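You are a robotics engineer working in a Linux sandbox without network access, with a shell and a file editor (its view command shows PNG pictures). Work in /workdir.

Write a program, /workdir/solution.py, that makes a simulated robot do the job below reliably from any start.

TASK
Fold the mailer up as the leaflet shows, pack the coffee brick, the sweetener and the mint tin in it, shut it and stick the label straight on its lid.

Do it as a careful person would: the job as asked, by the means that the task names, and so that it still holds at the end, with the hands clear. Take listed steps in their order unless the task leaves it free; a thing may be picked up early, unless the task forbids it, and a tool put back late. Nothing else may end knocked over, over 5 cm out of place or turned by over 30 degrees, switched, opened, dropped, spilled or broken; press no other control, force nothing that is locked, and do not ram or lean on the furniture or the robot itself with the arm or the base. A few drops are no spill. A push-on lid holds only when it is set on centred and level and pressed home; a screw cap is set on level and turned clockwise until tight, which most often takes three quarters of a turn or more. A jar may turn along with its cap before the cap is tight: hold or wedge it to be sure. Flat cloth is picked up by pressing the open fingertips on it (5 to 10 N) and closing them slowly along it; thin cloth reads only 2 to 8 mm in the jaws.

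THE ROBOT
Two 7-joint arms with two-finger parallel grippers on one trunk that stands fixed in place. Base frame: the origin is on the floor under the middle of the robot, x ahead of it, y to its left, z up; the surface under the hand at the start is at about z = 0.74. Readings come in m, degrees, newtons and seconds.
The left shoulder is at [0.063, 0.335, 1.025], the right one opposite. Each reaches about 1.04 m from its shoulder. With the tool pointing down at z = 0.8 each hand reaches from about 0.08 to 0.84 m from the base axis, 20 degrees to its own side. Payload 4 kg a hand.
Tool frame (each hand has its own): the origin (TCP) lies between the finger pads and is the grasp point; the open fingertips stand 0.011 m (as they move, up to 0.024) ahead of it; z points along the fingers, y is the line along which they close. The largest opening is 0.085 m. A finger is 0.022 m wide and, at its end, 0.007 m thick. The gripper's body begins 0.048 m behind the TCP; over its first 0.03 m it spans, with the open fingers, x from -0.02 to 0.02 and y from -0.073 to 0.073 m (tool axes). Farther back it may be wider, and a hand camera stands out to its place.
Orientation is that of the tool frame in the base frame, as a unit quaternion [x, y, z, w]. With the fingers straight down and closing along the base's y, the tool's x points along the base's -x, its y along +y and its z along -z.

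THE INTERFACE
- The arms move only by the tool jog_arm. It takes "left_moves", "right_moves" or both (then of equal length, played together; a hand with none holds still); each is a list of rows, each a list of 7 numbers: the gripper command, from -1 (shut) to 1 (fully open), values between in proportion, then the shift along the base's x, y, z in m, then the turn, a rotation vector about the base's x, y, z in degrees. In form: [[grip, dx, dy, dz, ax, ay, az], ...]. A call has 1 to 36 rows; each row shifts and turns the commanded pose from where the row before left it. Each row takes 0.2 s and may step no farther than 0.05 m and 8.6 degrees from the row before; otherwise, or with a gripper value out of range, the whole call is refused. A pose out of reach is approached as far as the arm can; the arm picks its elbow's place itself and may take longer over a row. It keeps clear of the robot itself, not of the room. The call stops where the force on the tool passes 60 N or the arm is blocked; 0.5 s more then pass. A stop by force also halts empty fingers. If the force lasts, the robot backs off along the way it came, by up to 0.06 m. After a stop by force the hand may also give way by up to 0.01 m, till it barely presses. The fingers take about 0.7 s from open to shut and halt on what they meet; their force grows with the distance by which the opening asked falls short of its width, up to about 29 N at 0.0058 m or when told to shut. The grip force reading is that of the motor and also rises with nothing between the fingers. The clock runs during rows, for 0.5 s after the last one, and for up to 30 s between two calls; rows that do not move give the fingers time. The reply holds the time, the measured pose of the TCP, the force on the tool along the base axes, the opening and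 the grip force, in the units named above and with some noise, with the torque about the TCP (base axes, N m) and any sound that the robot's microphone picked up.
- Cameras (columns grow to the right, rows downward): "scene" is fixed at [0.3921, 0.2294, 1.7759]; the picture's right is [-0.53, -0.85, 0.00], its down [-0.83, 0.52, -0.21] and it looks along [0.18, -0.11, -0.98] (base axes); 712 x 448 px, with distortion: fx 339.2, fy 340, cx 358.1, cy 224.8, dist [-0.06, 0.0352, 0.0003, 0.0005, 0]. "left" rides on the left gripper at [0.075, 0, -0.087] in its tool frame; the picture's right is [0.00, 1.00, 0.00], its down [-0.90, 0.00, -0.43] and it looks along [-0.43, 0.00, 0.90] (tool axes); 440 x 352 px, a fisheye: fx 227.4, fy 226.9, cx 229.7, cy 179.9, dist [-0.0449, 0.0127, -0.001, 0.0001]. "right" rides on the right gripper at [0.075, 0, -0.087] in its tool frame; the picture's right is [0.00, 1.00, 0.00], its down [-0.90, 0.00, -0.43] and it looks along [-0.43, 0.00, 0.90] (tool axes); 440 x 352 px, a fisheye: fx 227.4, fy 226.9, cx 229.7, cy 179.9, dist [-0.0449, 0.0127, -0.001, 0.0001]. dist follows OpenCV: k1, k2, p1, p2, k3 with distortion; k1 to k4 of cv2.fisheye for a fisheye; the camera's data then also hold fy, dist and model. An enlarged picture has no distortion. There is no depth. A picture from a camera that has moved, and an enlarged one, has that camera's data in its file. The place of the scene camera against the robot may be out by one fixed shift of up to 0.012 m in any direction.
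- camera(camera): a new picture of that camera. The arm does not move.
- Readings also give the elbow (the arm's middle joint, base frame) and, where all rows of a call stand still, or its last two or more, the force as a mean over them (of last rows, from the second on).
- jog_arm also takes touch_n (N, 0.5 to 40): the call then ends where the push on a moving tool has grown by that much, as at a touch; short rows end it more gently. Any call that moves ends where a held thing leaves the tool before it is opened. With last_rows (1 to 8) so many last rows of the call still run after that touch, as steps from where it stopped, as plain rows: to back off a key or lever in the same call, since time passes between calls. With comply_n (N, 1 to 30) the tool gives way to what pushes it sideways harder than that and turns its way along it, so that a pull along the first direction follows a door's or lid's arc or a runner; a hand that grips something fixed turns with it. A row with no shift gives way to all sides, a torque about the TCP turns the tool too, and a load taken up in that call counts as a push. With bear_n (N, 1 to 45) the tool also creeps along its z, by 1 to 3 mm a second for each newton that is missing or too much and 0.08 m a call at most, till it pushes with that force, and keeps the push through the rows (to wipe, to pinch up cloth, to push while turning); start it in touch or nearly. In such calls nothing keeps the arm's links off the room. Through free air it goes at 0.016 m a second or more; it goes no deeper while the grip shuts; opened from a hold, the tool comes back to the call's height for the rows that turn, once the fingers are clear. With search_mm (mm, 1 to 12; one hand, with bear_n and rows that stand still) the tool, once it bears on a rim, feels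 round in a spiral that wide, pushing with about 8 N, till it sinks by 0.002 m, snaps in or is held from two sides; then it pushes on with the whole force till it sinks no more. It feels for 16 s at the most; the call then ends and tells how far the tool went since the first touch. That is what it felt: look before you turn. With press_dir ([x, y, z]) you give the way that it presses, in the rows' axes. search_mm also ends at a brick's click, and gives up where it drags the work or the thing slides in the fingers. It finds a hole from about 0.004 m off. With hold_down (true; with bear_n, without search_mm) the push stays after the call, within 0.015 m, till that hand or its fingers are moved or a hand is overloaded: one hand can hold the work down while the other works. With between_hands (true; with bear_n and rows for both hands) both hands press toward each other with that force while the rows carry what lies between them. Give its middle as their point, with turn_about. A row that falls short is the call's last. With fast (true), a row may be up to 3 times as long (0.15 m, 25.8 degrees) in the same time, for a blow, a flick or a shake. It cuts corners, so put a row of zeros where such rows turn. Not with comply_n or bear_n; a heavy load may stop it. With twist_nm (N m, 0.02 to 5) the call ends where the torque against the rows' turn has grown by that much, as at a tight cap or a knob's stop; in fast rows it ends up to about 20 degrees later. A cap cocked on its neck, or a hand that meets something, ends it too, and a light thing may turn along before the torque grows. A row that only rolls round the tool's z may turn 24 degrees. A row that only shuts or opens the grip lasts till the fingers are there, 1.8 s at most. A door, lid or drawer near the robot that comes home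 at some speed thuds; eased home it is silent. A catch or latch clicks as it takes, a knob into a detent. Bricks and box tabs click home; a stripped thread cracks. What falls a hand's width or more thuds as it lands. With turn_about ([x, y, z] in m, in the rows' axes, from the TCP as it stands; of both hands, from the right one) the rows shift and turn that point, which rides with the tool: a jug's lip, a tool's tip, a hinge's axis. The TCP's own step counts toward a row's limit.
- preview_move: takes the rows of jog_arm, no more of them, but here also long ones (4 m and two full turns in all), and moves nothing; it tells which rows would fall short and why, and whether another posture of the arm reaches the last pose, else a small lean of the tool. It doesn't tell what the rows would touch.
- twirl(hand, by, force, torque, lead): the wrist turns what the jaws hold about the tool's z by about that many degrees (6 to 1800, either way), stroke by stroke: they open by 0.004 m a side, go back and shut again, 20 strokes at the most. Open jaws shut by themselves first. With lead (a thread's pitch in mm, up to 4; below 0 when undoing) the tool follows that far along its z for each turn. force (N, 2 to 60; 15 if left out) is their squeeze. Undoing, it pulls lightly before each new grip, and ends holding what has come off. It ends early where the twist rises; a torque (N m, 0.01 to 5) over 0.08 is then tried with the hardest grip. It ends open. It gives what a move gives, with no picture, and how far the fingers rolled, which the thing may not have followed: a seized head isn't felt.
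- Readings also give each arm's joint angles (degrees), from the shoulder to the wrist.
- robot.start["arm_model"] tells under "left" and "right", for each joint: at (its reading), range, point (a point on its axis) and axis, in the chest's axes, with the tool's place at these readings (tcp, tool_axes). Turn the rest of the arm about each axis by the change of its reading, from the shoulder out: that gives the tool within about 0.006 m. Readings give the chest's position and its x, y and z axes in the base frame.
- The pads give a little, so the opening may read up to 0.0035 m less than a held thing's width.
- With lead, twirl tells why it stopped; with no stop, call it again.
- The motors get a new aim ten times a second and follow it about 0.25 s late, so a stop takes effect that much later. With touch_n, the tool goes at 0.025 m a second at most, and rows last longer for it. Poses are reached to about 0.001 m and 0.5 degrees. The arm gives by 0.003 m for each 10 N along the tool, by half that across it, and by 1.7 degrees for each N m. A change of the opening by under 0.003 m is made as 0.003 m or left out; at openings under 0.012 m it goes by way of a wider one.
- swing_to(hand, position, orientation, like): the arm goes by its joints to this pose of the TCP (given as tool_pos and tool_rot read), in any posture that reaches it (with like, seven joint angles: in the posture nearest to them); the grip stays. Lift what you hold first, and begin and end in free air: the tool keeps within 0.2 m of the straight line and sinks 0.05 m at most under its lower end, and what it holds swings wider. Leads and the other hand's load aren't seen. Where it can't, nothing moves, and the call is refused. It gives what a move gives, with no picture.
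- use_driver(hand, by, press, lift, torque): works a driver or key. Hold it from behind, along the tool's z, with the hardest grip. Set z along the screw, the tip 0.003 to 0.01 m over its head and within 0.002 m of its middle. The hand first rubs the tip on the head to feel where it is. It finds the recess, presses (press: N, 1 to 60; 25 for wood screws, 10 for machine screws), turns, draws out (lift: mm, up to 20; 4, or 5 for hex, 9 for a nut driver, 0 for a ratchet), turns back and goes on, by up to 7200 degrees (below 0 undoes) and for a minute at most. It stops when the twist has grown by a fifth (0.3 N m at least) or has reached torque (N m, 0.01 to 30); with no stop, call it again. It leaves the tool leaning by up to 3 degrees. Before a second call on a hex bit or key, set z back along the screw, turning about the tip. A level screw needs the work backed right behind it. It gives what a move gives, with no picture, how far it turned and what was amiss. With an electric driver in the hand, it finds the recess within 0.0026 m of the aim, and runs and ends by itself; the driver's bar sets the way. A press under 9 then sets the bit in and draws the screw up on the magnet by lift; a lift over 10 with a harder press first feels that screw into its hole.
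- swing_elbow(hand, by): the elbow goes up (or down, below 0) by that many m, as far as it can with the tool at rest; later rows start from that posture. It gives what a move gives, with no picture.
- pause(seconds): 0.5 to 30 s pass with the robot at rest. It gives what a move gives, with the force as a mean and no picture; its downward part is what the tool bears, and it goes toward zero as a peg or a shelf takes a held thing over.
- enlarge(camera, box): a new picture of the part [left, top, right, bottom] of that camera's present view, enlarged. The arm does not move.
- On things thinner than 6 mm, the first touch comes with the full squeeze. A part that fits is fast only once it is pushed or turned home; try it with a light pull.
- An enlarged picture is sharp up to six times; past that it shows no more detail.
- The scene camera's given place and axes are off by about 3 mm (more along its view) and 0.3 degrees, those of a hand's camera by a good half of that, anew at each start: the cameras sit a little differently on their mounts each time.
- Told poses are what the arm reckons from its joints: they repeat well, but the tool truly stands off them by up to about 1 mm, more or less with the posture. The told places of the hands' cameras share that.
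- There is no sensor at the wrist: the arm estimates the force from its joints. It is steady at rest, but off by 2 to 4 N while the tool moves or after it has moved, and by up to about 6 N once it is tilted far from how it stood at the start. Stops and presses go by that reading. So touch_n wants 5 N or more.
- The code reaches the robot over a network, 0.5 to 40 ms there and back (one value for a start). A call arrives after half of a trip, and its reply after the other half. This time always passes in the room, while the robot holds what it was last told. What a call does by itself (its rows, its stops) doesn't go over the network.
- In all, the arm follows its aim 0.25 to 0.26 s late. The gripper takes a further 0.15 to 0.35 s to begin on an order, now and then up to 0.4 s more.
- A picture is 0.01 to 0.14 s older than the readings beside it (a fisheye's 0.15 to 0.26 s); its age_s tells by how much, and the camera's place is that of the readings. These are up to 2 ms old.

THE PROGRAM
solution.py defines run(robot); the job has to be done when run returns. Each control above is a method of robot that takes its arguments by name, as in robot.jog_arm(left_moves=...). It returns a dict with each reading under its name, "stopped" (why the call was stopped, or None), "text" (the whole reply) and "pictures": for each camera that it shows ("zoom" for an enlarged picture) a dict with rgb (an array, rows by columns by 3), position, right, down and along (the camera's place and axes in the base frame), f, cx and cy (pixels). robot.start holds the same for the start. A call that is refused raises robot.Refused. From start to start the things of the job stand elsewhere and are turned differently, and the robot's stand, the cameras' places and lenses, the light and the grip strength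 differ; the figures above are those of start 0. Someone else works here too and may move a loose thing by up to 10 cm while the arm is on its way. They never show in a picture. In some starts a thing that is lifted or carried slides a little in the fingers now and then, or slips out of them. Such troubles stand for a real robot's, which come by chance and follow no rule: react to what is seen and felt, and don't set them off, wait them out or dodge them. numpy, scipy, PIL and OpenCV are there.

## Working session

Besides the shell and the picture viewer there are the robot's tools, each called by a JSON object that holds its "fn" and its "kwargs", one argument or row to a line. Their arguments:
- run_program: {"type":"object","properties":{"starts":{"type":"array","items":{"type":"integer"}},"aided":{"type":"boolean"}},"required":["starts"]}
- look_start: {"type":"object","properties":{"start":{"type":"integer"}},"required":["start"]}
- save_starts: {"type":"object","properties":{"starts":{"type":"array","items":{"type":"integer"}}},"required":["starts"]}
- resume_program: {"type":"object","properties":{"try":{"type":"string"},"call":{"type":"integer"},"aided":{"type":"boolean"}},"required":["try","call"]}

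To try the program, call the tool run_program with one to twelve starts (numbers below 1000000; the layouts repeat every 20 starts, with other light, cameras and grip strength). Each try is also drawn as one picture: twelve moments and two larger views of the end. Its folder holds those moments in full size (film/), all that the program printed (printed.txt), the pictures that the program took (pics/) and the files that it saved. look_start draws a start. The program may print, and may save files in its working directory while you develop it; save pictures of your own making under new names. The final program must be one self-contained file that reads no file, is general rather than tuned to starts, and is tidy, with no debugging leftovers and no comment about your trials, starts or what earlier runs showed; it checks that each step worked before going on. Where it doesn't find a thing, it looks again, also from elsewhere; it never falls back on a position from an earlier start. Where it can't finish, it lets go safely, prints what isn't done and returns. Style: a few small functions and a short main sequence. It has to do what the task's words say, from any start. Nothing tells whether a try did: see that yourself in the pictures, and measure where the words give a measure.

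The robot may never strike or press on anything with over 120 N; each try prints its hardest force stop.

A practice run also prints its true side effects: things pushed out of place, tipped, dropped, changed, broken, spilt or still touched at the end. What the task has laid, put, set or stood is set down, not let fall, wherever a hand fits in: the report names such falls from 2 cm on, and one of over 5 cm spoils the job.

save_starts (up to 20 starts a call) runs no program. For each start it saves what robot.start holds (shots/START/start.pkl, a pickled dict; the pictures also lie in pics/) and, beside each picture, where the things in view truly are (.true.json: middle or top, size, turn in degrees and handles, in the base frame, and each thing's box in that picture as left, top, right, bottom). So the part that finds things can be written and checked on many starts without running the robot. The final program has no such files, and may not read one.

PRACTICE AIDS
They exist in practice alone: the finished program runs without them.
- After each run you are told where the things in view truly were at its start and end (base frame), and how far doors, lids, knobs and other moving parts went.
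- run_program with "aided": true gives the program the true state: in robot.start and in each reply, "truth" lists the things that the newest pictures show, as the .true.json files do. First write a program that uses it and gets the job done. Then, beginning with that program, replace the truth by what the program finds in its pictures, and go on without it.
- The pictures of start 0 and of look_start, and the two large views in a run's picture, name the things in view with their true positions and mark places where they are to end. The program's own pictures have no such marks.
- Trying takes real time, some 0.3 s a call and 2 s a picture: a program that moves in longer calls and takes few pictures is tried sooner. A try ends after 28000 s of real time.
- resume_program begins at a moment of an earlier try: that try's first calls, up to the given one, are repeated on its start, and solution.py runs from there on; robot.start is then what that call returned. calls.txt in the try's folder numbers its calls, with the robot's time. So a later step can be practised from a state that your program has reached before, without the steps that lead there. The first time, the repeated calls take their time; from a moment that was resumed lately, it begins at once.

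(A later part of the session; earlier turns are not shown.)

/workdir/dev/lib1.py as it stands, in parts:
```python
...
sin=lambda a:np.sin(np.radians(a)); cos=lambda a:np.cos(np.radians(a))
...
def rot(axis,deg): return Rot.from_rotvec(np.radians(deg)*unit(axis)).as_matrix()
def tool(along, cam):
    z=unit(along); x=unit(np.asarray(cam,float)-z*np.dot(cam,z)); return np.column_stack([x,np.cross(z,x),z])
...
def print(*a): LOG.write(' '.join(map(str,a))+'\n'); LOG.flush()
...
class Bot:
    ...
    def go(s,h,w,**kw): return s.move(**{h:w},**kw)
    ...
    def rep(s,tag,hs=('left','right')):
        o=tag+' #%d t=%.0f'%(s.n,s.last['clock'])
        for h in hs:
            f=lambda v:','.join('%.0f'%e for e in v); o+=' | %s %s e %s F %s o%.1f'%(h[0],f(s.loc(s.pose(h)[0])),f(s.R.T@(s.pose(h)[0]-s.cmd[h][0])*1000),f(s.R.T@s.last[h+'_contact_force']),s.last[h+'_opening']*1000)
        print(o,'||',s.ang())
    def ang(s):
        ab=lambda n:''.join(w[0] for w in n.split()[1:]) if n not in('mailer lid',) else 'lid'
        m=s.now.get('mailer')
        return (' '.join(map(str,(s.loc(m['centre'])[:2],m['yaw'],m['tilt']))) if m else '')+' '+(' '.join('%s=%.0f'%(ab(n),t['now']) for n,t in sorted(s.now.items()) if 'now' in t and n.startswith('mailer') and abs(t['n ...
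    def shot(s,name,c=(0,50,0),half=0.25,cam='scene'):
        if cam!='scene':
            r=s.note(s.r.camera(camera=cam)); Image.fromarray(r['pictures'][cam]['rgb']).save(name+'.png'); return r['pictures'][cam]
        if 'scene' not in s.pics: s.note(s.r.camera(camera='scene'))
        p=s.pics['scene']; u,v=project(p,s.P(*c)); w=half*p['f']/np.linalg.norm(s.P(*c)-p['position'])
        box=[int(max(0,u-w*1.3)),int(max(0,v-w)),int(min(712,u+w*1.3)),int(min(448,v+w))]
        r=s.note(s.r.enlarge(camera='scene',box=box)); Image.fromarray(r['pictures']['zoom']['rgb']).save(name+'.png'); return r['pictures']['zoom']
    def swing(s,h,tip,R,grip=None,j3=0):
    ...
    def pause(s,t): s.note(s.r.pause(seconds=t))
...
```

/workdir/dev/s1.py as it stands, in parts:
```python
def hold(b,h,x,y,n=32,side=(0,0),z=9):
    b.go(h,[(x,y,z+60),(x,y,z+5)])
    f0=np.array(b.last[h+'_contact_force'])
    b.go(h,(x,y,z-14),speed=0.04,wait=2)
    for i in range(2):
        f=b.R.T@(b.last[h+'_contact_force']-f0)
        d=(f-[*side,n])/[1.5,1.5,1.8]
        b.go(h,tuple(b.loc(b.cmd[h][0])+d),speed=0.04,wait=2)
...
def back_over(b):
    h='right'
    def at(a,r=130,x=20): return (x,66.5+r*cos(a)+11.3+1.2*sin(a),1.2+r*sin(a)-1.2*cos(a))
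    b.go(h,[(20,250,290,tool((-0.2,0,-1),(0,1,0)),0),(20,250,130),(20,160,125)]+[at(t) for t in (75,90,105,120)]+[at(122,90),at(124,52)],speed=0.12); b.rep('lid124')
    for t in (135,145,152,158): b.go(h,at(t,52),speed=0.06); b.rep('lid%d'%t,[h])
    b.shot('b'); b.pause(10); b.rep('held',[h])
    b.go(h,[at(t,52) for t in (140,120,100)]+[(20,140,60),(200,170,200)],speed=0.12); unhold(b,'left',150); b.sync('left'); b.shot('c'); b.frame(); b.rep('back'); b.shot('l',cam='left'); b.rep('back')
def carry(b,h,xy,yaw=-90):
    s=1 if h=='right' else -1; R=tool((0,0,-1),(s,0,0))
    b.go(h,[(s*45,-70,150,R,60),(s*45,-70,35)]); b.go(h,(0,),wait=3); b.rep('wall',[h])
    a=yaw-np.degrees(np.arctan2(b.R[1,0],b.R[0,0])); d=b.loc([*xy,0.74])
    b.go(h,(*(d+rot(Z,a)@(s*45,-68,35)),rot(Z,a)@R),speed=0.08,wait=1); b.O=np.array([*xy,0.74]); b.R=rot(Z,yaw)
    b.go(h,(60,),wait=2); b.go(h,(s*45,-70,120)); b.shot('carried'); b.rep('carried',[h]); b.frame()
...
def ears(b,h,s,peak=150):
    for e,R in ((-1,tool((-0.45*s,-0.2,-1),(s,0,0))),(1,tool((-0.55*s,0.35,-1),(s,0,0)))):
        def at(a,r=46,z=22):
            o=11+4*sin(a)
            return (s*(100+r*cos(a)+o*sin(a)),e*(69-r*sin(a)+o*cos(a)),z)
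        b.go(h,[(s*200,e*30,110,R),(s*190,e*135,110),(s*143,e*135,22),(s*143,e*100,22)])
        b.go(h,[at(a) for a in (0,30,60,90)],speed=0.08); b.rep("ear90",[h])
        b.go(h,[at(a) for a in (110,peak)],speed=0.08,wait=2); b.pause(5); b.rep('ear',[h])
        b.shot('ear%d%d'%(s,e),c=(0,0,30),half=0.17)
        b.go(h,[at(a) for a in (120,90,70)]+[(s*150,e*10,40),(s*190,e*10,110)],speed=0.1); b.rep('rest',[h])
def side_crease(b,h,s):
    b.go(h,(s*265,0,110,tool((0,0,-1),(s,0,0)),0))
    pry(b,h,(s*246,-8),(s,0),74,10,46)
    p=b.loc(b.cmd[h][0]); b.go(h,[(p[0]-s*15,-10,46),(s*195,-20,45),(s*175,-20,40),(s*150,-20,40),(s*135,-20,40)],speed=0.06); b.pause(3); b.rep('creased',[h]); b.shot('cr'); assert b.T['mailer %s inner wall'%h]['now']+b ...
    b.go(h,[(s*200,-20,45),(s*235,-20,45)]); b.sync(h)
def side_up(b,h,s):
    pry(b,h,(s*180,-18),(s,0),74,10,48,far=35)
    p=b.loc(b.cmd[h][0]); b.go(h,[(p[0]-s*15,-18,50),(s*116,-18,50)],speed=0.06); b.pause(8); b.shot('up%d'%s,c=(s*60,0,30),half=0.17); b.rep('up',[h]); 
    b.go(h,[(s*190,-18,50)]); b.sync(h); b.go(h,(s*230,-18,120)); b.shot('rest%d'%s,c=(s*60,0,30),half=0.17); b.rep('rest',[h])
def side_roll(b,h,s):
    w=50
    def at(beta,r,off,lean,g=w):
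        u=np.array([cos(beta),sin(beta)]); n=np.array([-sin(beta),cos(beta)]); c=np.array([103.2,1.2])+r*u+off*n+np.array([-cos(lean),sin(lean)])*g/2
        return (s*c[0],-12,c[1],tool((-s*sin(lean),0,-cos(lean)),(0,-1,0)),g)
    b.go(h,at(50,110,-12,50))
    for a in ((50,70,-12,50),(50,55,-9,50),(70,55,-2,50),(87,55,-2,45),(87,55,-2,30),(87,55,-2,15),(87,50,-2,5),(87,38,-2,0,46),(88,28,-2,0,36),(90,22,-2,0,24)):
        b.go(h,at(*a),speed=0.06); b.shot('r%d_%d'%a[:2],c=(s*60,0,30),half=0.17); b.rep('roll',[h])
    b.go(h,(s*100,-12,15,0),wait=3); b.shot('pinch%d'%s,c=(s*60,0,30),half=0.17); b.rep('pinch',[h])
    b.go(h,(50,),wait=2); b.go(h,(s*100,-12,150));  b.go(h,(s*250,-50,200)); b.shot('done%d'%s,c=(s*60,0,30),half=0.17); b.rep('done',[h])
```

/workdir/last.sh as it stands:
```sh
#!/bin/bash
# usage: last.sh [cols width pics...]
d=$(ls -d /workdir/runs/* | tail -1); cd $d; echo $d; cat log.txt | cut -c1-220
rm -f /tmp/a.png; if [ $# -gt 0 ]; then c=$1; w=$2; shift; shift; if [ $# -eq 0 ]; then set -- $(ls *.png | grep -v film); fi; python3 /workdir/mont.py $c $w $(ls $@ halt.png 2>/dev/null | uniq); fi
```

View /workdir/start0/pics/000_scene.png

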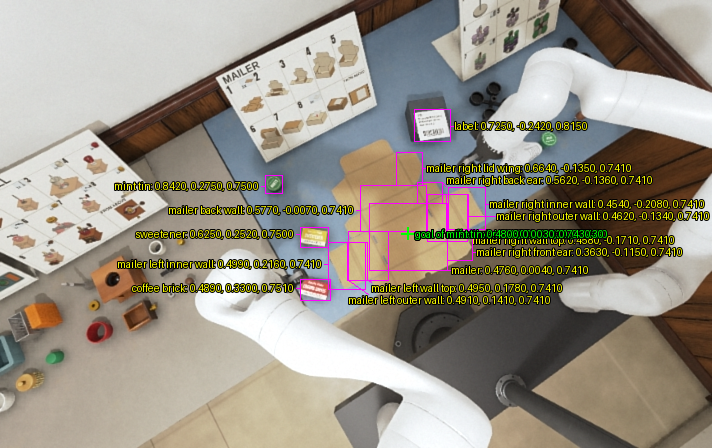

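```bash
cd /workdir/runs/037_start2; python3 /workdir/mont.py 3 480 cr.png up1.png rest1.png r87_55.png r88_28.png done1.png; cat /workdir/mont.py; cat /workdir/dev/kin.py; python3 -c "
import json;t=json.load(open('/workdir/shots/2/pics/000_scene.true.json'))
t=t if isinstance(t,list) else t['things']
for x in t: print(x)
" | cut -c1-420
```

```text
import sys
from PIL import Image, ImageDraw
import os
def mont(files,out,cols=2,w=712,label=True):
    ims=[Image.open(f).convert('RGB') for f in files]
    ims=[im.resize((w,int(im.size[1]*w/im.size[0])),Image.LANCZOS) for im in ims]
    h=max(im.size[1] for im in ims)
    W=Image.new('RGB',(w*cols,h*((len(ims)+cols-1)//cols)))
    for j,im in enumerate(ims):
        if label:
            d=ImageDraw.Draw(im); t=os.path.basename(files[j])[:-4]
            d.rectangle([0,0,7*len(t),12],fill=(0,0,0)); d.text((2,0),t,fill=(255,255,0))
        W.paste(im,((j%cols)*w,(j//cols)*h))
    W.save(out)
if __name__=='__main__':
    mont(sys.argv[3:],'/tmp/a.png',int(sys.argv[1]),int(sys.argv[2]))
import numpy as np,pickle
from scipy.spatial.transform import Rotation as Rot
from scipy.optimize import least_squares
D=pickle.load(open('/workdir/shots/0/start.pkl','rb')); AM=D['arm_model']; CH=np.array([0,0,1.025])
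def fk(h,q,pts=False):
    m=AM[h]; R=np.eye(3); t=np.zeros(3); P=[]
    for a,p,d in zip(np.array(m['axis']),np.array(m['point']),np.radians(np.array(q)-m['at'])):
        P.append(R@p+t+CH)
        r=Rot.from_rotvec(a/np.linalg.norm(a)*d).as_matrix(); t=t+R@(p-r@p); R=R@r
    T=R@np.array(m['tool_axes']).T; p=R@np.array(m['tcp'])+t+CH
    return (p,T,np.array(P)) if pts else (p,T)
def ik(h,tip,R,q0=None,j3=0):
    lim=np.array(AM[h]['range']); t=tip-R[:,2]*0.0235; w=t-R[:,2]*0.31; sg=1 if h=='right' else -1
    best=None
    for j7 in ((0,120,-120) if q0 is None else (None,)):
        q=np.array([np.degrees(np.arctan2(sg*w[1]+0.335,w[0]-0.06)),40,j3,85,0,55,j7],float) if q0 is None else np.clip(q0,lim[:,0]+1e-3,lim[:,1]-1e-3)
        def f(x):
            p,T=fk(h,x); return np.r_[(p-t)*1000,Rot.from_matrix(T@R.T).as_rotvec()*300,(x[2]-q[2])*0.01]
        s=least_squares(f,q,bounds=(lim[:,0],lim[:,1])); e=np.linalg.norm(s.fun[:6])
        if best is None or e<best[1]-0.05: best=(s.x,e)
    return best
def tool(along,cam):
    z=np.array(along,float); z/=np.linalg.norm(z); x=np.array(cam,float)-z*np.dot(cam,z); x/=np.linalg.norm(x); return np.column_stack([x,np.cross(z,x),z])
RM=Rot.from_euler('z',-90,degrees=True).as_matrix()
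def chk(h,c,p,along,cam):
    q,e=ik(h,np.array([c[0],c[1],0.74])+RM@np.array(p)/1000,RM@tool(along,cam)); print(h[0],c,p,along,cam,np.round(q).astype(int),'err %.1f'%e)
if __name__=='__main__':
    print(fk('right',AM['right']['at'])[0],fk('left',AM['left']['at'])[0])
    for xc in (0.40,0.42,0.44,0.46):
        for l in (0,0.36,0.7,1):
            chk('right',(xc,0),(45,346,0),(-l,0,-1),(0,1,0))
{'name': 'mailer', 'centre': [0.445, -0.063, 0.741], 'size': [0.206, 0.133, 0.003], 'yaw': -80.0, 'tilt': 0, 'foot_top_z': [0.74, 0.743], 'box': [304, 233, 411, 352]}
{'name': 'coffee brick', 'centre': [0.381, 0.233, 0.751], 'size': [0.082, 0.048, 0.023], 'yaw': -73.0, 'tilt': 0, 'foot_top_z': [0.74, 0.763], 'box': [246, 164, 288, 206]}
{'name': 'mailer inside', 'top': [0.449, -0.063, 0.743], 'size': [0.162, 0.106], 'yaw': -80.0}
{'name': 'sweetener', 'centre': [0.478, 0.256, 0.75], 'size': [0.076, 0.046, 0.021], 'yaw': 18.0, 'tilt': 0, 'foot_top_z': [0.74, 0.761], 'box': [282, 136, 322, 176]}
{'name': 'mint tin', 'centre': [0.58, 0.189, 0.75], 'size': [0.051, 0.051, 0.021], 'yaw': -108.0, 'tilt': 0, 'foot_top_z': [0.74, 0.761], 'box': [346, 147, 369, 172]}
{'name': 'label', 'centre': [0.611, -0.319, 0.815], 'size': [0.095, 0.095, 0.0], 'yaw': -100.0, 'tilt': 0, 'foot_top_z': [0.814, 0.816], 'box': [500, 336, 541, 391]}
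{'name': 'mailer right outer wall', 'centre': [0.469, -0.199, 0.741], 'moves': 'turns', 'axis': [-0.98, -0.18, 0.0], 'pivot': [0.463, -0.165, 0.741], 'now': 0.0, 'shut_open': [90.0, 0.0], 'box': [368, 326, 417, 380]}
{'name': 'mailer right wall top', 'centre': [0.476, -0.236, 0.741], 'moves': 'turns', 'axis': [-0.98, -0.18, 0.0], 'pivot': [0.475, -0.233, 0.741], 'now': 0.0, 'shut_open': [90.0, 0.0], 'box': [392, 357, 418, 381]}
{'name': 'mailer right back ear', 'centre': [0.566, -0.174, 0.741], 'handles': [[0.566, -0.198, 0.741]], 'moves': 'turns', 'axis': [-0.98, -0.18, 0.0], 'pivot': [0.563, -0.144, 0.741], 'now': 0.0, 'shut_open': [90.0, 0.0]}
{'name': 'mailer right inner wall', 'centre': [0.483, -0.273, 0.741], 'handles': [[0.487, -0.299, 0.741]], 'moves': 'turns', 'axis': [-0.98, -0.18, 0.0], 'pivot': [0.477, -0.24, 0.741], 'now': 0.0, 'shut_open': [90.0, 0.0], 'box': [393, 359, 422, 398]}
{'name': 'mailer right front ear', 'centre': [0.37, -0.209, 0.741], 'handles': [[0.378, -0.232, 0.741]], 'moves': 'turns', 'axis': [-0.98, -0.18, 0.0], 'pivot': [0.362, -0.18, 0.741], 'now': -0.0, 'shut_open': [90.0, 0.0], 'box': [341, 351, 385, 392]}
{'name': 'label feeder', 'centre': [0.646, -0.325, 0.777], 'size': [0.12, 0.118, 0.075], 'yaw': -100.0, 'tilt': 0, 'foot_top_z': [0.74, 0.815], 'box': [484, 313, 565, 394]}
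{'name': 'mailer left back ear', 'centre': [0.52, 0.082, 0.741], 'handles': [[0.512, 0.106, 0.741]], 'moves': 'turns', 'axis': [0.98, 0.18, 0.0], 'pivot': [0.527, 0.053, 0.741], 'now': 0.0, 'shut_open': [90.0, 0.0], 'box': [338, 197, 379, 233]}
{'name': 'mailer left inner wall', 'centre': [0.407, 0.146, 0.741], 'handles': [[0.402, 0.172, 0.741]], 'moves': 'turns', 'axis': [0.98, 0.18, 0.0], 'pivot': [0.413, 0.113, 0.741], 'now': 0.0, 'shut_open': [90.0, 0.0], 'box': [265, 186, 330, 244]}
{'name': 'mailer back wall', 'centre': [0.544, -0.045, 0.741], 'moves': 'turns', 'axis': [0.18, -0.98, 0.0], 'pivot': [0.51, -0.051, 0.741], 'now': -0.0, 'shut_open': [90.0, 0.0], 'box': [355, 214, 428, 305]}
{'name': 'mailer left lid wing', 'centre': [0.622, 0.089, 0.741], 'handles': [[0.631, 0.117, 0.741]], 'moves': 'turns', 'axis': [0.98, 0.18, 0.0], 'pivot': [0.624, 0.063, 0.741], 'now': 0.0, 'shut_open': [90.0, 0.0], 'box': [379, 168, 425, 216]}
```

View /tmp/a.png

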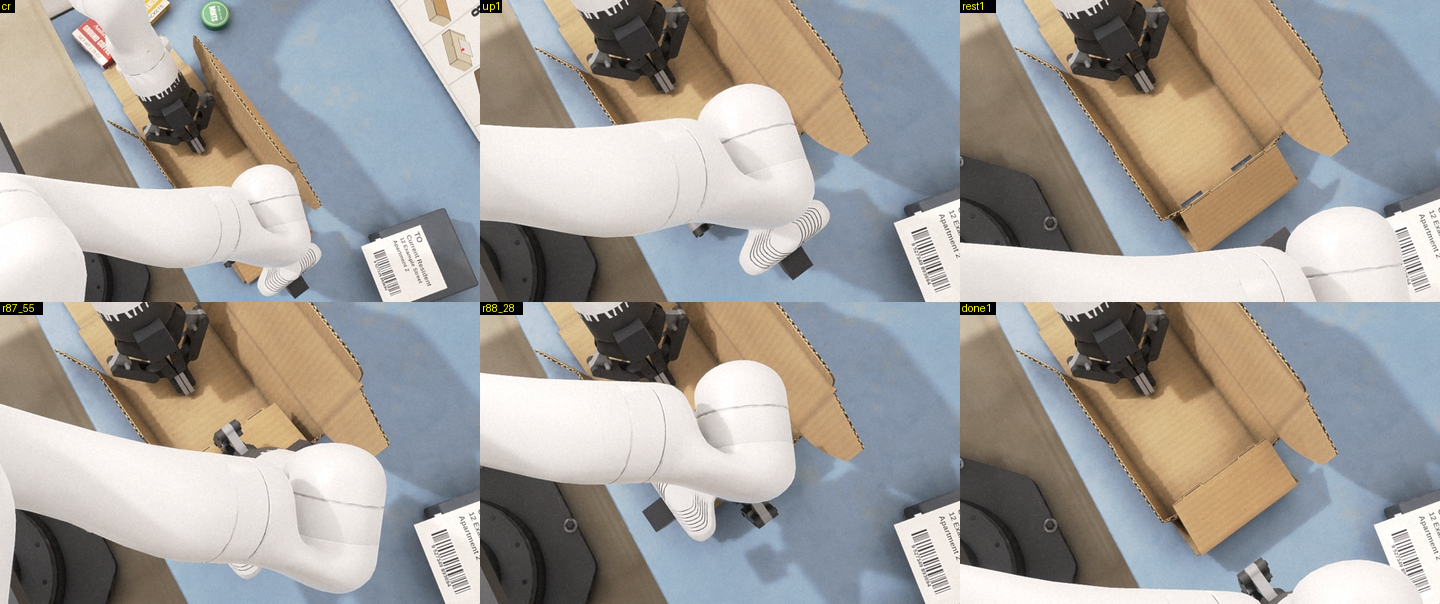

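```bash
cd /workdir; cat > dev/e4.py <<'EOF'
def main(b):
    h='right'
    def at(a,r=52,x=70): return (x,-66.5-11.3-r*cos(a)-1.2*sin(a),1.2+r*sin(a)-1.2*cos(a))
    def inn(a,r=60,x=70): return (x,-66.5+11.3-r*cos(a)+1.2*sin(a),r*sin(a))
    def say(t): b.shot('x',c=(0,-60,30),half=0.1); print(t,'t=%.0f'%b.last['clock'],b.ang(),np.round(b.R.T@b.last['right_contact_force'],1))
    say('start')
    for i in range(2): b.pause(30); say('wait')
    for a,t in ((72,0.5),(72,20),(50,10)):
        b.go(h,[(70,-130,120),(70,-30,120),(70,-30,50),inn(90,50),inn(a,50)],speed=0.1); b.pause(t); say('out %d %d'%(a,t))
        b.go(h,[inn(90,50),(70,-30,50),(70,-30,120),(70,-130,120)],speed=0.1); say('  rest'); b.pause(10); say('  rest10')
    for a,t in ((105,0.5),(130,10),(140,90),(155,90)):
        b.go(h,[(70,-130,50)]+[at(x) for x in np.linspace(85,a,5)],speed=0.1)
        while t>0: b.pause(min(t,30)); t-=30; say('in %d'%a)
        b.go(h,[at(x) for x in np.linspace(a,85,5)]+[(70,-130,50),(70,-130,120)],speed=0.1); say('  rest'); b.pause(20); say('  rest20')
EOF
cat dev/lib1.py dev/s1.py dev/e4.py > solution.py
```

```text
(no output)
```

{"fn": "resume_program", "kwargs": {
  "try": "032_start2",
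  "call": 29,
  "aided": true
}}

```text
start 2: the program ran to its end; ended at 548 s after 63 calls; force stops 0; side effects: parcel is still touched; picture: runs/038_start2/film.png
truly, at the start (base frame, m): mailer middle [0.445, -0.063, 0.741], turned -80.0 degrees; coffee brick middle [0.381, 0.233, 0.751], turned -73.0 degrees; mailer inside top [0.449, -0.063, 0.743], turned -80.0 degrees; sweetener middle [0.478, 0.256, 0.75], turned 18.0 degrees; mint tin middle [0.58, 0.189, 0.75], turned -108.0 degrees; label middle [0.611, -0.319, 0.815], turned -100.0 degrees; mailer right outer wall middle [0.469, -0.199, 0.741], turned to 0.0 degrees (shut 90.0, open 0.0); mailer right wall top middle [0.476, -0.236, 0.741], turned to 0.0 degrees (shut 90.0, open 0.0); mailer right back ear middle [0.566, -0.174, 0.741], turned to 0.0 degrees (shut 90.0, open 0.0); mailer right inner wall middle [0.483, -0.273, 0.741], turned to 0.0 degrees (shut 90.0, open 0.0); mailer right front ear middle [0.37, -0.209, 0.741], turned to -0.0 degrees (shut 90.0, open 0.0); label feeder middle [0.646, -0.325, 0.777], turned -100.0 degrees; mailer left back ear middle [0.52, 0.082, 0.741], turned to 0.0 degrees (shut 90.0, open 0.0); mailer left inner wall middle [0.407, 0.146, 0.741], turned to 0.0 degrees (shut 90.0, open 0.0); mailer back wall middle [0.544, -0.045, 0.741], turned to -0.0 degrees (shut 90.0, open 0.0); mailer left lid wing middle [0.622, 0.089, 0.741], turned to 0.0 degrees (shut 90.0, open 0.0)
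truly, at the end (base frame, m): mailer middle [0.4, -0.071, 0.741], turned -90.0 degrees; coffee brick middle [0.381, 0.233, 0.751], turned -73.0 degrees; mailer inside top [0.404, -0.071, 0.743], turned -90.0 degrees; sweetener middle [0.478, 0.256, 0.75], turned 18.0 degrees; mint tin middle [0.58, 0.189, 0.75], turned -108.0 degrees; label middle [0.611, -0.319, 0.815], turned -100.0 degrees; mailer back wall middle [0.501, -0.071, 0.741], turned to 0.0 degrees (shut 90.0, open 0.0); mailer front wall middle [0.335, -0.072, 0.776], turned to 92.2 degrees (shut 90.0, open 0.0); mailer left back ear middle [0.499, 0.059, 0.742], turned to 0.1 degrees (shut 90.0, open 0.0); mailer right front ear middle [0.32, -0.198, 0.775], turned to -30.6 degrees (shut 90.0, open 0.0); mailer left outer wall middle [0.399, 0.067, 0.742], turned to 0.0 degrees (shut 90.0, open 0.0); mailer right back ear middle [0.501, -0.201, 0.742], turned to 0.1 degrees (shut 90.0, open 0.0); mailer lid middle [0.6, -0.07, 0.742], turned to -0.0 degrees (shut 90.0, open 0.0); mailer right outer wall middle [0.401, -0.209, 0.742], turned to 0.0 degrees (shut 90.0, open 0.0); mailer left front ear middle [0.319, 0.054, 0.775], turned to -30.6 degrees (shut 90.0, open 0.0); mailer left wall top middle [0.399, 0.104, 0.742], turned to -0.0 degrees (shut 90.0, open 0.0)
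truly, parts that move: mailer right outer wall turns from 90 (shut) to 0 (open) degrees: 0 at the start, 0 to 0.1 on the way, 0 at the end; mailer right wall top turns from 90 (shut) to 0 (open) degrees: 0 at the start, 0 to 0 on the way, -0 at the end; mailer right back ear turns from 90 (shut) to 0 (open) degrees: 0 at the start, 0 to 0.1 on the way, 0.1 at the end; mailer right inner wall turns from 90 (shut) to 0 (open) degrees: 0 at the start, 0 to 0 on the way, -0 at the end; mailer right front ear turns from 90 (shut) to 0 (open) degrees: -0 at the start, -55.9 to -0 on the way, -30.6 at the end; mailer left back ear turns from 90 (shut) to 0 (open) degrees: 0 at the start, 0 to 0.1 on the way, 0.1 at the end; mailer left inner wall turns from 90 (shut) to 0 (open) degrees: 0 at the start, 0 to 0 on the way, 0 at the end; mailer back wall turns from 90 (shut) to 0 (open) degrees: -0 at the start, -0 to 0.5 on the way, 0 at the end
```

```bash
cd /workdir; ./last.sh
```

```text
/workdir/runs/038_start2
start t=91 [0. 0.] -90.0 0 fw=91 lfe=-26 rfe=-26 [ 0.7 -0.4 -0.6]
wait t=122 [0. 0.] -90.0 0 fw=91 lfe=-26 rfe=-26 [-0.5  0.  -0.5]
wait t=153 [0. 0.] -90.0 0 fw=91 lfe=-26 rfe=-26 [-0.4  0.1 -0.6]
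out 72 0 t=158 [0. 0.] -90.0 0 fw=70 rfe=-26 [-0.5  1.8  1.2]
  rest t=161 [0. 0.] -90.0 0 fw=73 lfe=-26 rfe=-26 [0.  0.8 0.6]
  rest10 t=172 [0. 0.] -90.0 0 fw=73 lfe=-26 rfe=-26 [0.1 0.8 0.6]
out 72 20 t=196 [0. 0.] -90.0 0 fw=70 rfe=-26 [-0.8  0.1  0.6]
  rest t=200 [0. 0.] -90.0 0 fw=73 lfe=-26 rfe=-26 [-0.9  0.   0. ]
  rest10 t=211 [0. 0.] -90.0 0 fw=73 lfe=-26 rfe=-26 [-0.8 -0.1 -0.1]
out 50 10 t=225 [-0. -1.] -90.0 0 fw=48 rfe=-23 [-0.2  2.4  2. ]
  rest t=229 [-0. -1.] -90.0 0 fw=70 lfe=-25 rfe=-22 [ 0.7  1.4 -0.1]
  rest10 t=240 [-0. -1.] -90.0 0 fw=70 lfe=-25 rfe=-22 [1.3 0.8 0. ]
in 105 t=244 [-0. -1.] -90.0 0 fw=106 lfe=-25 rfe=-22 [ 0.7 -1.6  0.1]
  rest t=248 [-0. -1.] -90.0 0 fw=88 lfe=-25 rfe=-22 [-0.  -0.8  0.2]
  rest20 t=268 [-0. -2.] -90.0 0 fw=88 lfe=-25 rfe=-22 [-0.  -0.8  0. ]
in 130 t=282 [-0. -2.] -90.0 0 fw=131 lfe=-25 rfe=-22 [-0.2 -2.1  2.1]
  rest t=286 [-0. -2.] -90.0 0 fw=88 lfe=-25 rfe=-22 [-0.4 -1.1  0.5]
  rest20 t=307 [-0. -2.] -90.0 0 fw=88 lfe=-25 rfe=-22 [ 0.2 -1.1  0.1]
in 140 t=341 [-0. -2.] -90.0 0 fw=141 lfe=-25 rfe=-22 [ 1.  -3.9  2. ]
in 140 t=372 [-0. -2.] -90.0 0 fw=141 lfe=-25 rfe=-22 [ 0.9 -3.7  2.3]
in 140 t=403 [-0. -2.] -90.0 0 fw=141 lfe=-25 rfe=-22 [ 1.1 -3.4  2.3]
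  rest t=407 [-0. -2.] -90.0 0 fw=88 lfe=-25 rfe=-22 [ 0.6 -0.4 -0.4]
  rest20 t=428 [-0. -2.] -90.0 0 fw=88 lfe=-25 rfe=-23 [ 0.6 -0.5 -0.5]
in 155 t=462 [-0. -1.] -90.0 0 fw=154 lfe=-56 rfe=-56 [ 1.7 -6.3  5.6]
in 155 t=492 [-0. -1.] -90.0 0 fw=154 lfe=-56 rfe=-56 [ 1.7 -5.8  5.3]
in 155 t=524 [-0. -1.] -90.0 0 fw=154 lfe=-56 rfe=-56 [ 1.7 -5.4  5.5]
  rest t=527 [-0. -1.] -90.0 0 fw=92 lfe=-31 rfe=-31 [ 0.3 -1.4 -0.5]
  rest20 t=548 [-0. -1.] -90.0 0 fw=92 lfe=-31 rfe=-31 [ 0.4 -1.4 -0.7]
```

```bash
cd /workdir; python3 - <<'EOF'
s=open('dev/s1.py').read()
s=s.replace("for t in (135,145,152,158): b.go(h,at(t,52),speed=0.06); b.rep('lid%d'%t,[h])\n    b.shot('b'); b.pause(10); b.rep('held',[h])","for t in (140,152,160,165): b.go(h,at(t,52),speed=0.04); b.pause(2); b.rep('lid%d'%t,[h])\n    b.shot('b'); b.pause(5); b.rep('held',[h])")
s=s.replace("def at(a,r=46,z=22):","def at(a,r=50,z=14):").replace("(s*143,e*135,22),(s*143,e*100,22)","(s*143,e*140,14),(s*143,e*115,14)").replace("(s*190,e*135,110)","(s*190,e*140,110)")
s=s.replace("b.go(h,[at(a) for a in (110,peak)],speed=0.08,wait=2); b.pause(5)","b.go(h,[at(a) for a in (110,135,peak)],speed=0.08,wait=2); b.pause(1)").replace("[at(a) for a in (120,90,70)]","[at(a) for a in (135,110,90,70)]")
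s=s.replace("b.pause(8); b.shot('up","b.pause(1); b.shot('up").replace("b.pause(3); b.rep('creased'","b.pause(1); b.rep('creased'")
s=s.replace("return (s*c[0],-12,c[1],tool((-s*sin(lean),0,-cos(lean)),(0,-1,0)),g)","return (s*c[0],0,c[1],rot(Y,s*lean)@tool((0,0.4,-1),(0,1,0)),g)")
s=s.replace("b.go(h,(s*100,-12,15,0),wait=3)","b.go(h,(s*100,0,15,0),wait=3)").replace("b.go(h,(s*100,-12,150));","b.go(h,(s*100,-20,150));")
s+='''def square_walls(b,h,s):
    R=tool((-0.3*s,0,-1),(s,0,0))
    b.go(h,[(s*200,-60,120,R),(s*75,-115,110),(s*75,-115,50)]); b.go(h,(s*75,-72,50),speed=0.05,wait=1); b.rep('fw',[h]); b.go(h,[(s*75,-115,50),(s*75,-115,120),(s*220,0,240),(s*200,150,240),(s*65,150,230),(s*65,140,180)])
    b.go(h,(s*65,58,180),speed=0.06,wait=1); b.rep('bw',[h]); b.go(h,[(s*65,120,180),(s*65,140,240),(s*220,140,240),(s*240,0,200)]); b.shot('sq',c=(s*60,0,30),half=0.17); b.rep('squared',[h])
'''
open('dev/s1.py','w').write(s)
EOF
cat > dev/e4.py <<'EOF'
def main(b):
    back_over(b)
    b.go('right',(250,-60,200)); carry(b,'left',(0.44,0.0))
    b.go('left',(-40,-5,120,tool((0.7,0,-1),(-1,0,0)),0)); hold(b,'left',-40,0)
    b.swing('right',(220,-30,130),tool((-0.45,-0.2,-1),(1,0,0)),0)
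    ears(b,'right',1,162)
    square_walls(b,'right',1)
    side_crease(b,'right',1)
    side_up(b,'right',1)
    side_roll(b,'right',1)
EOF
cat dev/lib1.py dev/s1.py dev/e4.py > solution.py
```

```text
(no output)
```

{"fn": "resume_program", "kwargs": {
  "try": "032_start2",
  "call": 65,
  "aided": true
}}

```text
start 2: the program ran to its end; ended at 320 s after 94 calls; force stops 0; side effects: parcel is still touched; picture: runs/039_start2/film.png
truly, at the start (base frame, m): mailer middle [0.445, -0.063, 0.741], turned -80.0 degrees; coffee brick middle [0.381, 0.233, 0.751], turned -73.0 degrees; mailer inside top [0.449, -0.063, 0.743], turned -80.0 degrees; sweetener middle [0.478, 0.256, 0.75], turned 18.0 degrees; mint tin middle [0.58, 0.189, 0.75], turned -108.0 degrees; label middle [0.611, -0.319, 0.815], turned -100.0 degrees; mailer right outer wall middle [0.469, -0.199, 0.741], turned to 0.0 degrees (shut 90.0, open 0.0); mailer right wall top middle [0.476, -0.236, 0.741], turned to 0.0 degrees (shut 90.0, open 0.0); mailer right back ear middle [0.566, -0.174, 0.741], turned to 0.0 degrees (shut 90.0, open 0.0); mailer right inner wall middle [0.483, -0.273, 0.741], turned to 0.0 degrees (shut 90.0, open 0.0); mailer right front ear middle [0.37, -0.209, 0.741], turned to -0.0 degrees (shut 90.0, open 0.0); label feeder middle [0.646, -0.325, 0.777], turned -100.0 degrees; mailer left back ear middle [0.52, 0.082, 0.741], turned to 0.0 degrees (shut 90.0, open 0.0); mailer left inner wall middle [0.407, 0.146, 0.741], turned to 0.0 degrees (shut 90.0, open 0.0); mailer back wall middle [0.544, -0.045, 0.741], turned to -0.0 degrees (shut 90.0, open 0.0); mailer left lid wing middle [0.622, 0.089, 0.741], turned to 0.0 degrees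 (shut 90.0, open 0.0)
truly, at the end (base frame, m): mailer middle [0.436, -0.017, 0.741], turned -90.0 degrees; coffee brick middle [0.385, 0.281, 0.751], turned -79.0 degrees; mailer inside top [0.44, -0.017, 0.743], turned -90.0 degrees; sweetener middle [0.48, 0.267, 0.75], turned 9.0 degrees; mint tin middle [0.58, 0.189, 0.75], turned -108.0 degrees; label middle [0.611, -0.319, 0.815], turned -100.0 degrees; mailer left outer wall middle [0.437, 0.121, 0.742], turned to 0.3 degrees (shut 90.0, open 0.0); mailer back wall middle [0.502, -0.017, 0.776], turned to 90.9 degrees (shut 90.0, open 0.0); mailer front wall middle [0.37, -0.016, 0.776], turned to 91.0 degrees (shut 90.0, open 0.0); mailer left front ear middle [0.358, 0.11, 0.775], turned to -26.3 degrees (shut 90.0, open 0.0); mailer left back ear middle [0.521, 0.107, 0.775], turned to -36.7 degrees (shut 90.0, open 0.0); mailer left wall top middle [0.437, 0.159, 0.742], turned to -0.2 degrees (shut 90.0, open 0.0); mailer left lid wing middle [0.5, 0.101, 0.876], turned to 0.1 degrees (shut 90.0, open 0.0); mailer lid middle [0.5, -0.017, 0.875], turned to 1.0 degrees (shut 90.0, open 0.0); mailer left inner wall middle [0.437, 0.196, 0.742], turned to 0.5 degrees (shut 90.0, open 0.0); mailer right front ear middle [0.4, -0.117, 0.774], turned to 88.8 degrees (shut 90.0, open 0.0)
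truly, parts that move: mailer right outer wall turns from 90 (shut) to 0 (open) degrees: 0 at the start, 0 to 90.5 on the way, 89 at the end; mailer right wall top turns from 90 (shut) to 0 (open) degrees: 0 at the start, 0 to 58 on the way, 29 at the end; mailer right back ear turns from 90 (shut) to 0 (open) degrees: 0 at the start, -68.9 to 157.2 on the way, 89.6 at the end; mailer right inner wall turns from 90 (shut) to 0 (open) degrees: 0 at the start, 0 to 133.5 on the way, 76.6 at the end; mailer right front ear turns from 90 (shut) to 0 (open) degrees: -0 at the start, -26.5 to 160 on the way, 88.8 at the end; mailer left back ear turns from 90 (shut) to 0 (open) degrees: 0 at the start, -68.9 to 0.1 on the way, -36.7 at the end; mailer left inner wall turns from 90 (shut) to 0 (open) degrees: 0 at the start, 0 to 5.1 on the way, 0.5 at the end; mailer back wall turns from 90 (shut) to 0 (open) degrees: -0 at the start, -0.1 to 159.4 on the way, 90.9 at the end
```

```bash
cd /workdir; ./last.sh
```

```text
/workdir/runs/039_start2
lid124 #1 t=170 | l -200,21,8 e -0,1,0 F 2,2,33 o0.0 | r 20,51,44 e 0,1,-1 F 1,1,3 o0.0 || [-0.1  4. ] -90.0 0 bw=129 fw=90
lid140 #3 t=174 | r 20,42,38 e 0,4,2 F 2,5,5 o0.0 || [-0.1  3. ] -90.0 0 bw=139 fw=90 lbe=-7 rbe=-7
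lid152 #5 t=177 | r 20,38,33 e 0,6,6 F 3,6,13 o0.0 || [-0.1  3. ] -90.0 0 bw=146 fw=90 lbe=-22 rbe=-22
lid160 #7 t=181 | r 20,36,29 e 1,7,9 F 4,5,20 o0.0 || [-0.1  3. ] -90.0 0 bw=151 fw=90 lbe=-36 rbe=-36
lid165 #9 t=184 | r 20,33,24 e 0,6,8 F 3,4,17 o0.0 || [-0.1  3. ] -90.0 0 bw=157 fw=81 lbe=-59 lid=-6 rbe=-59
held #12 t=190 | r 20,32,22 e 0,5,6 F 3,4,14 o0.0 || [-0.1  3. ] -90.0 0 bw=159 fw=74 lbe=-69 lid=-7 rbe=-69
back #15 t=196 | l -201,20,137 e 0,0,0 F 1,2,1 o0.0 | r 203,165,199 e -1,1,-1 F -0,-2,2 o0.0 || [0. 0.] -90.0 0 lbe=-37 lfe=-26 rbe=-37
back #16 t=196 | l -201,20,137 e 0,0,0 F 1,2,1 o0.0 | r 203,165,199 e -1,1,-1 F -0,-2,2 o0.0 || [0. 0.] -90.0 0 lbe=-37 lfe=-26 rbe=-37
wall #19 t=204 | l -46,-70,34 e -1,-0,-1 F 1,0,-0 o2.8 || [ 9. -4.] -90.0 0 bw=94 fw=90 lbe=-37 lfe=-26 rfe=-26
carried #23 t=209 | l -46,-70,119 e -1,-0,-1 F 1,1,-1 o60.4 || [ 9. -2.] -90.0 0 bw=92 fw=90 lbe=-37 lfe=-26 rfe=-26 tf=21
   swing right [-15.3, 28.8, -14.5, 108.8, -19.9, 56.9, -77.7]
ear90 #31 t=226 | r 114,-18,14 e -0,1,-0 F 1,1,1 o0.0 || [0. 0.] -90.0 0 bw=91 fw=92 lbe=-37 lfe=-26 rbe=-37 rfe=86
ear #33 t=230 | r 56,-42,14 e -0,0,0 F 1,2,1 o0.0 || [0. 0.] -90.0 0 bw=91 fw=80 lbe=-37 lfe=-26 rbe=-37 rfe=160
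rest #35 t=233 | r 190,-10,110 e 0,-0,0 F -1,1,1 o0.0 || [0. 0.] -90.0 0 bw=91 fw=80 lbe=-37 lfe=-26
ear90 #37 t=239 | r 114,18,14 e -1,-1,-0 F 2,1,2 o0.0 || [0. 0.] -90.0 0 bw=90 fw=80 lbe=-37 lfe=-26 rbe=87 rfe=89
ear #39 t=243 | r 56,41,14 e -1,-1,0 F 1,-2,2 o0.0 || [0. 0.] -90.0 0 bw=84 fw=80 lbe=-37 lfe=-26 rbe=157 rfe=117
rest #41 t=246 | r 190,10,110 e 0,-0,0 F -1,-1,1 o0.0 || [0. 0.] -90.0 0 bw=84 fw=80 lbe=-37 lfe=-26 rbe=87
fw #43 t=250 | r 74,-77,50 e -1,-5,0 F 1,-8,3 o0.0 || [0. 0.] -90.0 0 bw=84 fw=92 lbe=-37 lfe=-26 rbe=87 rfe=89
bw #45 t=258 | r 65,58,180 e -0,0,-0 F 1,2,1 o0.0 || [0. 0.] -90.0 0 bw=92 fw=91 lbe=-37 lfe=-26 lid=8 tf=27
squared #47 t=262 | r 239,0,200 e -1,0,0 F 1,0,1 o0.0 || [0. 0.] -90.0 0 bw=92 fw=91 lbe=-37 lfe=-26 rbe=87 rfe=89
pried #52 t=272 | r 242,-7,45 e 0,0,0 F 8,1,2 o0.0 || [0. 0.] -90.0 0 bw=92 fw=91 lbe=-37 lfe=-26 riw=16 rwt=22
creased #54 t=277 | r 132,-20,40 e -3,-0,0 F 1,0,1 o0.0 || [-1.  0.] -90.0 0 bw=92 fw=91 lfe=-26 rbe=87 rfe=89 riw=127 row=3 rwt=22
pried #60 t=287 | r 173,-18,46 e 0,0,0 F 6,0,2 o0.0 || [-1.  0.] -90.0 0 bw=92 fw=91 lbe=-37 lfe=-26 rbe=88 rfe=89 riw=69 row=37 rwt=14
up #63 t=290 | r 114,-18,50 e -2,-0,0 F 5,1,2 o0.0 || [-1.  0.] -90.0 0 bw=91 fw=91 lfe=-26 rbe=90 rfe=90 riw=68 row=90 rwt=12
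rest #66 t=292 | r 231,-18,120 e 1,0,0 F -0,0,-0 o0.0 || [-1.  0.] -90.0 0 bw=91 fw=91 lbe=-37 lfe=-26 riw=68 rwt=11
roll #69 t=297 | r 142,0,66 e 0,0,-0 F 1,0,2 o50.4 || [-1.  0.] -90.0 0 bw=91 fw=91 lfe=-26 rbe=88 rfe=89 riw=80 row=46 rwt=12
roll #71 t=299 | r 130,-0,56 e 1,-0,-0 F 0,1,4 o50.4 || [-1.  0.] -90.0 0 bw=91 fw=91 lfe=-26 rbe=88 rfe=89 riw=96 row=50 rwt=15
roll #73 t=300 | r 108,0,71 e -0,0,-1 F 2,0,2 o50.8 || [-1.  0.] -90.0 0 bw=91 fw=91 lfe=-26 rbe=89 rfe=89 riw=78 row=68 rwt=12
roll #75 t=302 | r 91,0,73 e 1,0,-1 F 2,-1,0 o50.8 || [-1.  0.] -90.0 0 bw=91 fw=91 lfe=-26 rbe=89 rfe=89 riw=70 row=84 rwt=12
roll #77 t=303 | r 88,1,68 e 1,1,-1 F 2,-1,0 o50.8 || [-1.  0.] -90.0 0 bw=91 fw=91 lfe=-26 rbe=89 rfe=89 riw=81 row=84 rwt=13
roll #79 t=305 | r 85,-0,62 e 1,-0,-0 F 0,-0,1 o50.4 || [-1.  0.] -90.0 0 bw=91 fw=91 lfe=-26 rbe=89 rfe=89 riw=93 row=84 rwt=15
roll #81 t=306 | r 83,0,54 e 0,0,0 F 2,-2,1 o50.8 || [-1.  0.] -90.0 0 bw=91 fw=91 lfe=-26 rbe=89 rfe=89 riw=104 row=85 rwt=17
roll #83 t=308 | r 84,0,39 e -0,0,0 F -0,-1,2 o46.8 || [-1.  0.] -90.0 0 bw=91 fw=91 lfe=-26 rbe=90 rfe=90 riw=117 row=87 rwt=19
roll #85 t=310 | r 88,0,29 e -0,0,0 F -1,0,0 o36.0 || [-1.  0.] -90.0 0 bw=91 fw=91 lbe=-37 lfe=-26 rbe=90 rfe=90 riw=129 row=89 rwt=22
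roll #87 t=312 | r 91,1,23 e -2,1,0 F -4,-0,2 o25.6 || [-1.  0.] -90.0 0 bw=91 fw=91 lbe=-37 lfe=-26 rbe=90 rfe=90 riw=133 row=90 rwt=28
   STOP stopped in row 2 (right hand): the held thing left the tool; the commanded pose is now the
pinch #90 t=315 | r 100,1,15 e -0,1,0 F 3,0,2 o9.2 || [0. 0.] -90.0 0 bw=91 fw=91 lbe=-37 lfe=-26 rbe=90 rfe=90 riw=122 row=90 rwt=58
done #94 t=320 | r 248,-50,199 e -2,0,-1 F -1,-1,2 o49.6 || [ 8. -2.] -90.0 0 bw=91 fw=91 lbe=-37 lfe=-26 rfe=89
```

```bash
cd /workdir; cat > dev/e4.py <<'EOF'
def main(b):
    h='right'; s=1
    b.go(h,(s*97,0,20,16),speed=0.03,wait=2); b.rep('c16',[h])
    b.go(h,(s*99.5,0,20,11),speed=0.03,wait=3); b.rep('c11',[h])
    for z in (17,14,11,8,5,2):
        b.go(h,(s*99.5,0,z),speed=0.02,wait=2); b.rep('z%d'%z,[h])
        if b.last['right_contact_force'][2]>35: break
    b.shot('a',cam='left')
    b.go(h,(0,),wait=3); b.rep('shut',[h])
    b.go(h,(30,),wait=2); b.rep('open',[h]); b.go(h,(s*100,-20,150));  b.go(h,(s*250,-50,200)); b.shot('done',c=(s*60,0,30),half=0.17); b.rep('done',[h]); b.shot('b',cam='left')
EOF
cat dev/lib1.py dev/s1.py dev/e4.py > solution.py
```

```text
(no output)
```

{"fn": "resume_program", "kwargs": {
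  "try": "039_start2",
  "call": 152,
  "aided": true
}}

```text
start 2: the program ran to its end; ended at 331 s after 17 calls; force stops 0; side effects: parcel is still touched; picture: runs/040_start2/film.png
truly, at the start (base frame, m): mailer middle [0.445, -0.063, 0.741], turned -80.0 degrees; coffee brick middle [0.381, 0.233, 0.751], turned -73.0 degrees; mailer inside top [0.449, -0.063, 0.743], turned -80.0 degrees; sweetener middle [0.478, 0.256, 0.75], turned 18.0 degrees; mint tin middle [0.58, 0.189, 0.75], turned -108.0 degrees; label middle [0.611, -0.319, 0.815], turned -100.0 degrees; mailer right outer wall middle [0.469, -0.199, 0.741], turned to 0.0 degrees (shut 90.0, open 0.0); mailer right wall top middle [0.476, -0.236, 0.741], turned to 0.0 degrees (shut 90.0, open 0.0); mailer right back ear middle [0.566, -0.174, 0.741], turned to 0.0 degrees (shut 90.0, open 0.0); mailer right inner wall middle [0.483, -0.273, 0.741], turned to 0.0 degrees (shut 90.0, open 0.0); mailer right front ear middle [0.37, -0.209, 0.741], turned to -0.0 degrees (shut 90.0, open 0.0); label feeder middle [0.646, -0.325, 0.777], turned -100.0 degrees; mailer left back ear middle [0.52, 0.082, 0.741], turned to 0.0 degrees (shut 90.0, open 0.0); mailer left inner wall middle [0.407, 0.146, 0.741], turned to 0.0 degrees (shut 90.0, open 0.0); mailer back wall middle [0.544, -0.045, 0.741], turned to -0.0 degrees (shut 90.0, open 0.0); mailer left lid wing middle [0.622, 0.089, 0.741], turned to 0.0 degrees (shut 90.0, open 0.0)
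truly, at the end (base frame, m): mailer middle [0.436, -0.014, 0.741], turned -90.0 degrees; coffee brick middle [0.385, 0.281, 0.751], turned -79.0 degrees; mailer inside top [0.44, -0.014, 0.743], turned -90.0 degrees; sweetener middle [0.48, 0.267, 0.75], turned 9.0 degrees; mint tin middle [0.58, 0.189, 0.75], turned -108.0 degrees; label middle [0.611, -0.319, 0.815], turned -100.0 degrees; mailer left outer wall middle [0.435, 0.124, 0.742], turned to 0.4 degrees (shut 90.0, open 0.0); mailer back wall middle [0.502, -0.013, 0.776], turned to 90.6 degrees (shut 90.0, open 0.0); mailer front wall middle [0.37, -0.014, 0.776], turned to 90.9 degrees (shut 90.0, open 0.0); mailer left back ear middle [0.52, 0.111, 0.775], turned to -36.7 degrees (shut 90.0, open 0.0); mailer left front ear middle [0.356, 0.113, 0.775], turned to -26.3 degrees (shut 90.0, open 0.0); mailer left wall top middle [0.435, 0.162, 0.742], turned to -0.2 degrees (shut 90.0, open 0.0); mailer lid middle [0.5, -0.013, 0.875], turned to 0.7 degrees (shut 90.0, open 0.0); mailer left lid wing middle [0.5, 0.105, 0.876], turned to 0.1 degrees (shut 90.0, open 0.0); mailer left inner wall middle [0.435, 0.2, 0.743], turned to 0.5 degrees (shut 90.0, open 0.0); mailer right back ear middle [0.472, -0.115, 0.774], turned to 87.7 degrees (shut 90.0, open 0.0)
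truly, parts that move: mailer right outer wall turns from 90 (shut) to 0 (open) degrees: 0 at the start, 0 to 90.4 on the way, 90.3 at the end; mailer right wall top turns from 90 (shut) to 0 (open) degrees: 0 at the start, 0 to 69.6 on the way, 37.9 at the end; mailer right back ear turns from 90 (shut) to 0 (open) degrees: 0 at the start, -68.9 to 157.2 on the way, 87.7 at the end; mailer right inner wall turns from 90 (shut) to 0 (open) degrees: 0 at the start, 0 to 133.5 on the way, 76.6 at the end; mailer right front ear turns from 90 (shut) to 0 (open) degrees: -0 at the start, -26.4 to 160 on the way, 90 at the end; mailer left back ear turns from 90 (shut) to 0 (open) degrees: 0 at the start, -68.9 to 0.1 on the way, -36.7 at the end; mailer left inner wall turns from 90 (shut) to 0 (open) degrees: 0 at the start, 0 to 0.8 on the way, 0.5 at the end; mailer back wall turns from 90 (shut) to 0 (open) degrees: -0 at the start, -0 to 159.4 on the way, 90.6 at the end
```

```bash
cd /workdir; ./last.sh 3 480; tail -12 runs/039_start2/calls.txt | cut -c1-150
```

```text
/workdir/runs/040_start2
   STOP stopped in row 3 (right hand): the held thing left the tool; the commanded pose is now the
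c16 #2 t=314 | r 97,1,21 e -0,1,1 F 1,-1,4 o18.0 || [ 1. -0.] -90.0 0 bw=91 fw=91 lbe=-37 lfe=-26 rbe=90 rfe=90 riw=127 row=90 rwt=43
c11 #3 t=316 | r 99,0,20 e -0,1,0 F -0,-0,1 o12.8 || [ 1. -0.] -90.0 0 bw=91 fw=91 lbe=-37 lfe=-26 rbe=90 rfe=90 riw=124 row=90 rwt=51
z17 #4 t=317 | r 99,1,19 e -0,1,2 F 1,-1,7 o12.0 || [ 1. -0.] -90.0 0 bw=91 fw=91 lbe=-37 lfe=-26 rbe=90 rfe=90 riw=123 row=90 rwt=54
z14 #5 t=318 | r 99,1,15 e -0,1,1 F 3,-1,7 o12.4 || [ 1. -0.] -90.0 0 bw=91 fw=91 lbe=-37 lfe=-26 rbe=90 rfe=90 riw=122 row=90 rwt=54
z11 #6 t=319 | r 99,0,14 e -0,0,2 F 2,-2,7 o12.0 || [ 1. -0.] -90.0 0 bw=91 fw=91 lbe=-37 lfe=-26 rbe=90 rfe=90 riw=122 row=90 rwt=55
z8 #7 t=320 | r 99,1,13 e -0,1,5 F 1,-3,15 o12.0 || [ 1. -0.] -90.0 0 bw=91 fw=91 lbe=-37 lfe=-26 rbe=90 rfe=90 riw=121 row=90 rwt=56
z5 #8 t=322 | r 99,0,12 e -0,0,7 F 1,-4,21 o12.0 || [ 1. -0.] -90.0 0 bw=91 fw=91 lbe=-37 lfe=-26 rbe=90 rfe=90 riw=114 row=90 rwt=63
z2 #9 t=323 | r 99,0,12 e -1,0,9 F 3,-6,28 o12.0 || [ 1. -0.] -90.0 0 bw=91 fw=91 lbe=-37 lfe=-26 rbe=90 rfe=90 riw=108 row=90 rwt=70
shut #11 t=325 | r 100,0,11 e 1,0,9 F 3,-4,28 o9.6 || [-0. -1.] -89.0 0 bw=91 fw=91 lbe=-37 lfe=-26 rbe=90 rfe=90 riw=110 row=90 rwt=70
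open #12 t=327 | r 100,-0,12 e 1,-0,10 F 1,-1,4 o30.4 || [ 1. -1.] -90.0 0 bw=91 fw=91 lbe=-37 lfe=-26 rbe=90 rfe=90 riw=107 row=90 rwt=63
done #16 t=330 | r 249,-50,199 e -1,0,-1 F -0,0,-0 o30.4 || [ 6. -2.] -90.0 0 bw=91 fw=91 lbe=-37 lfe=-26 rbe=88
148 308.4 s enlarge
149 310.0 s jog_arm
150 310.0 s enlarge
151 311.6 s jog_arm
152 311.7 s enlarge
153 313.3 s jog_arm
154 314.6 s jog_arm
155 314.7 s enlarge
156 316.9 s jog_arm
157 318.4 s jog_arm
158 320.3 s jog_arm
159 320.3 s enlarge
```

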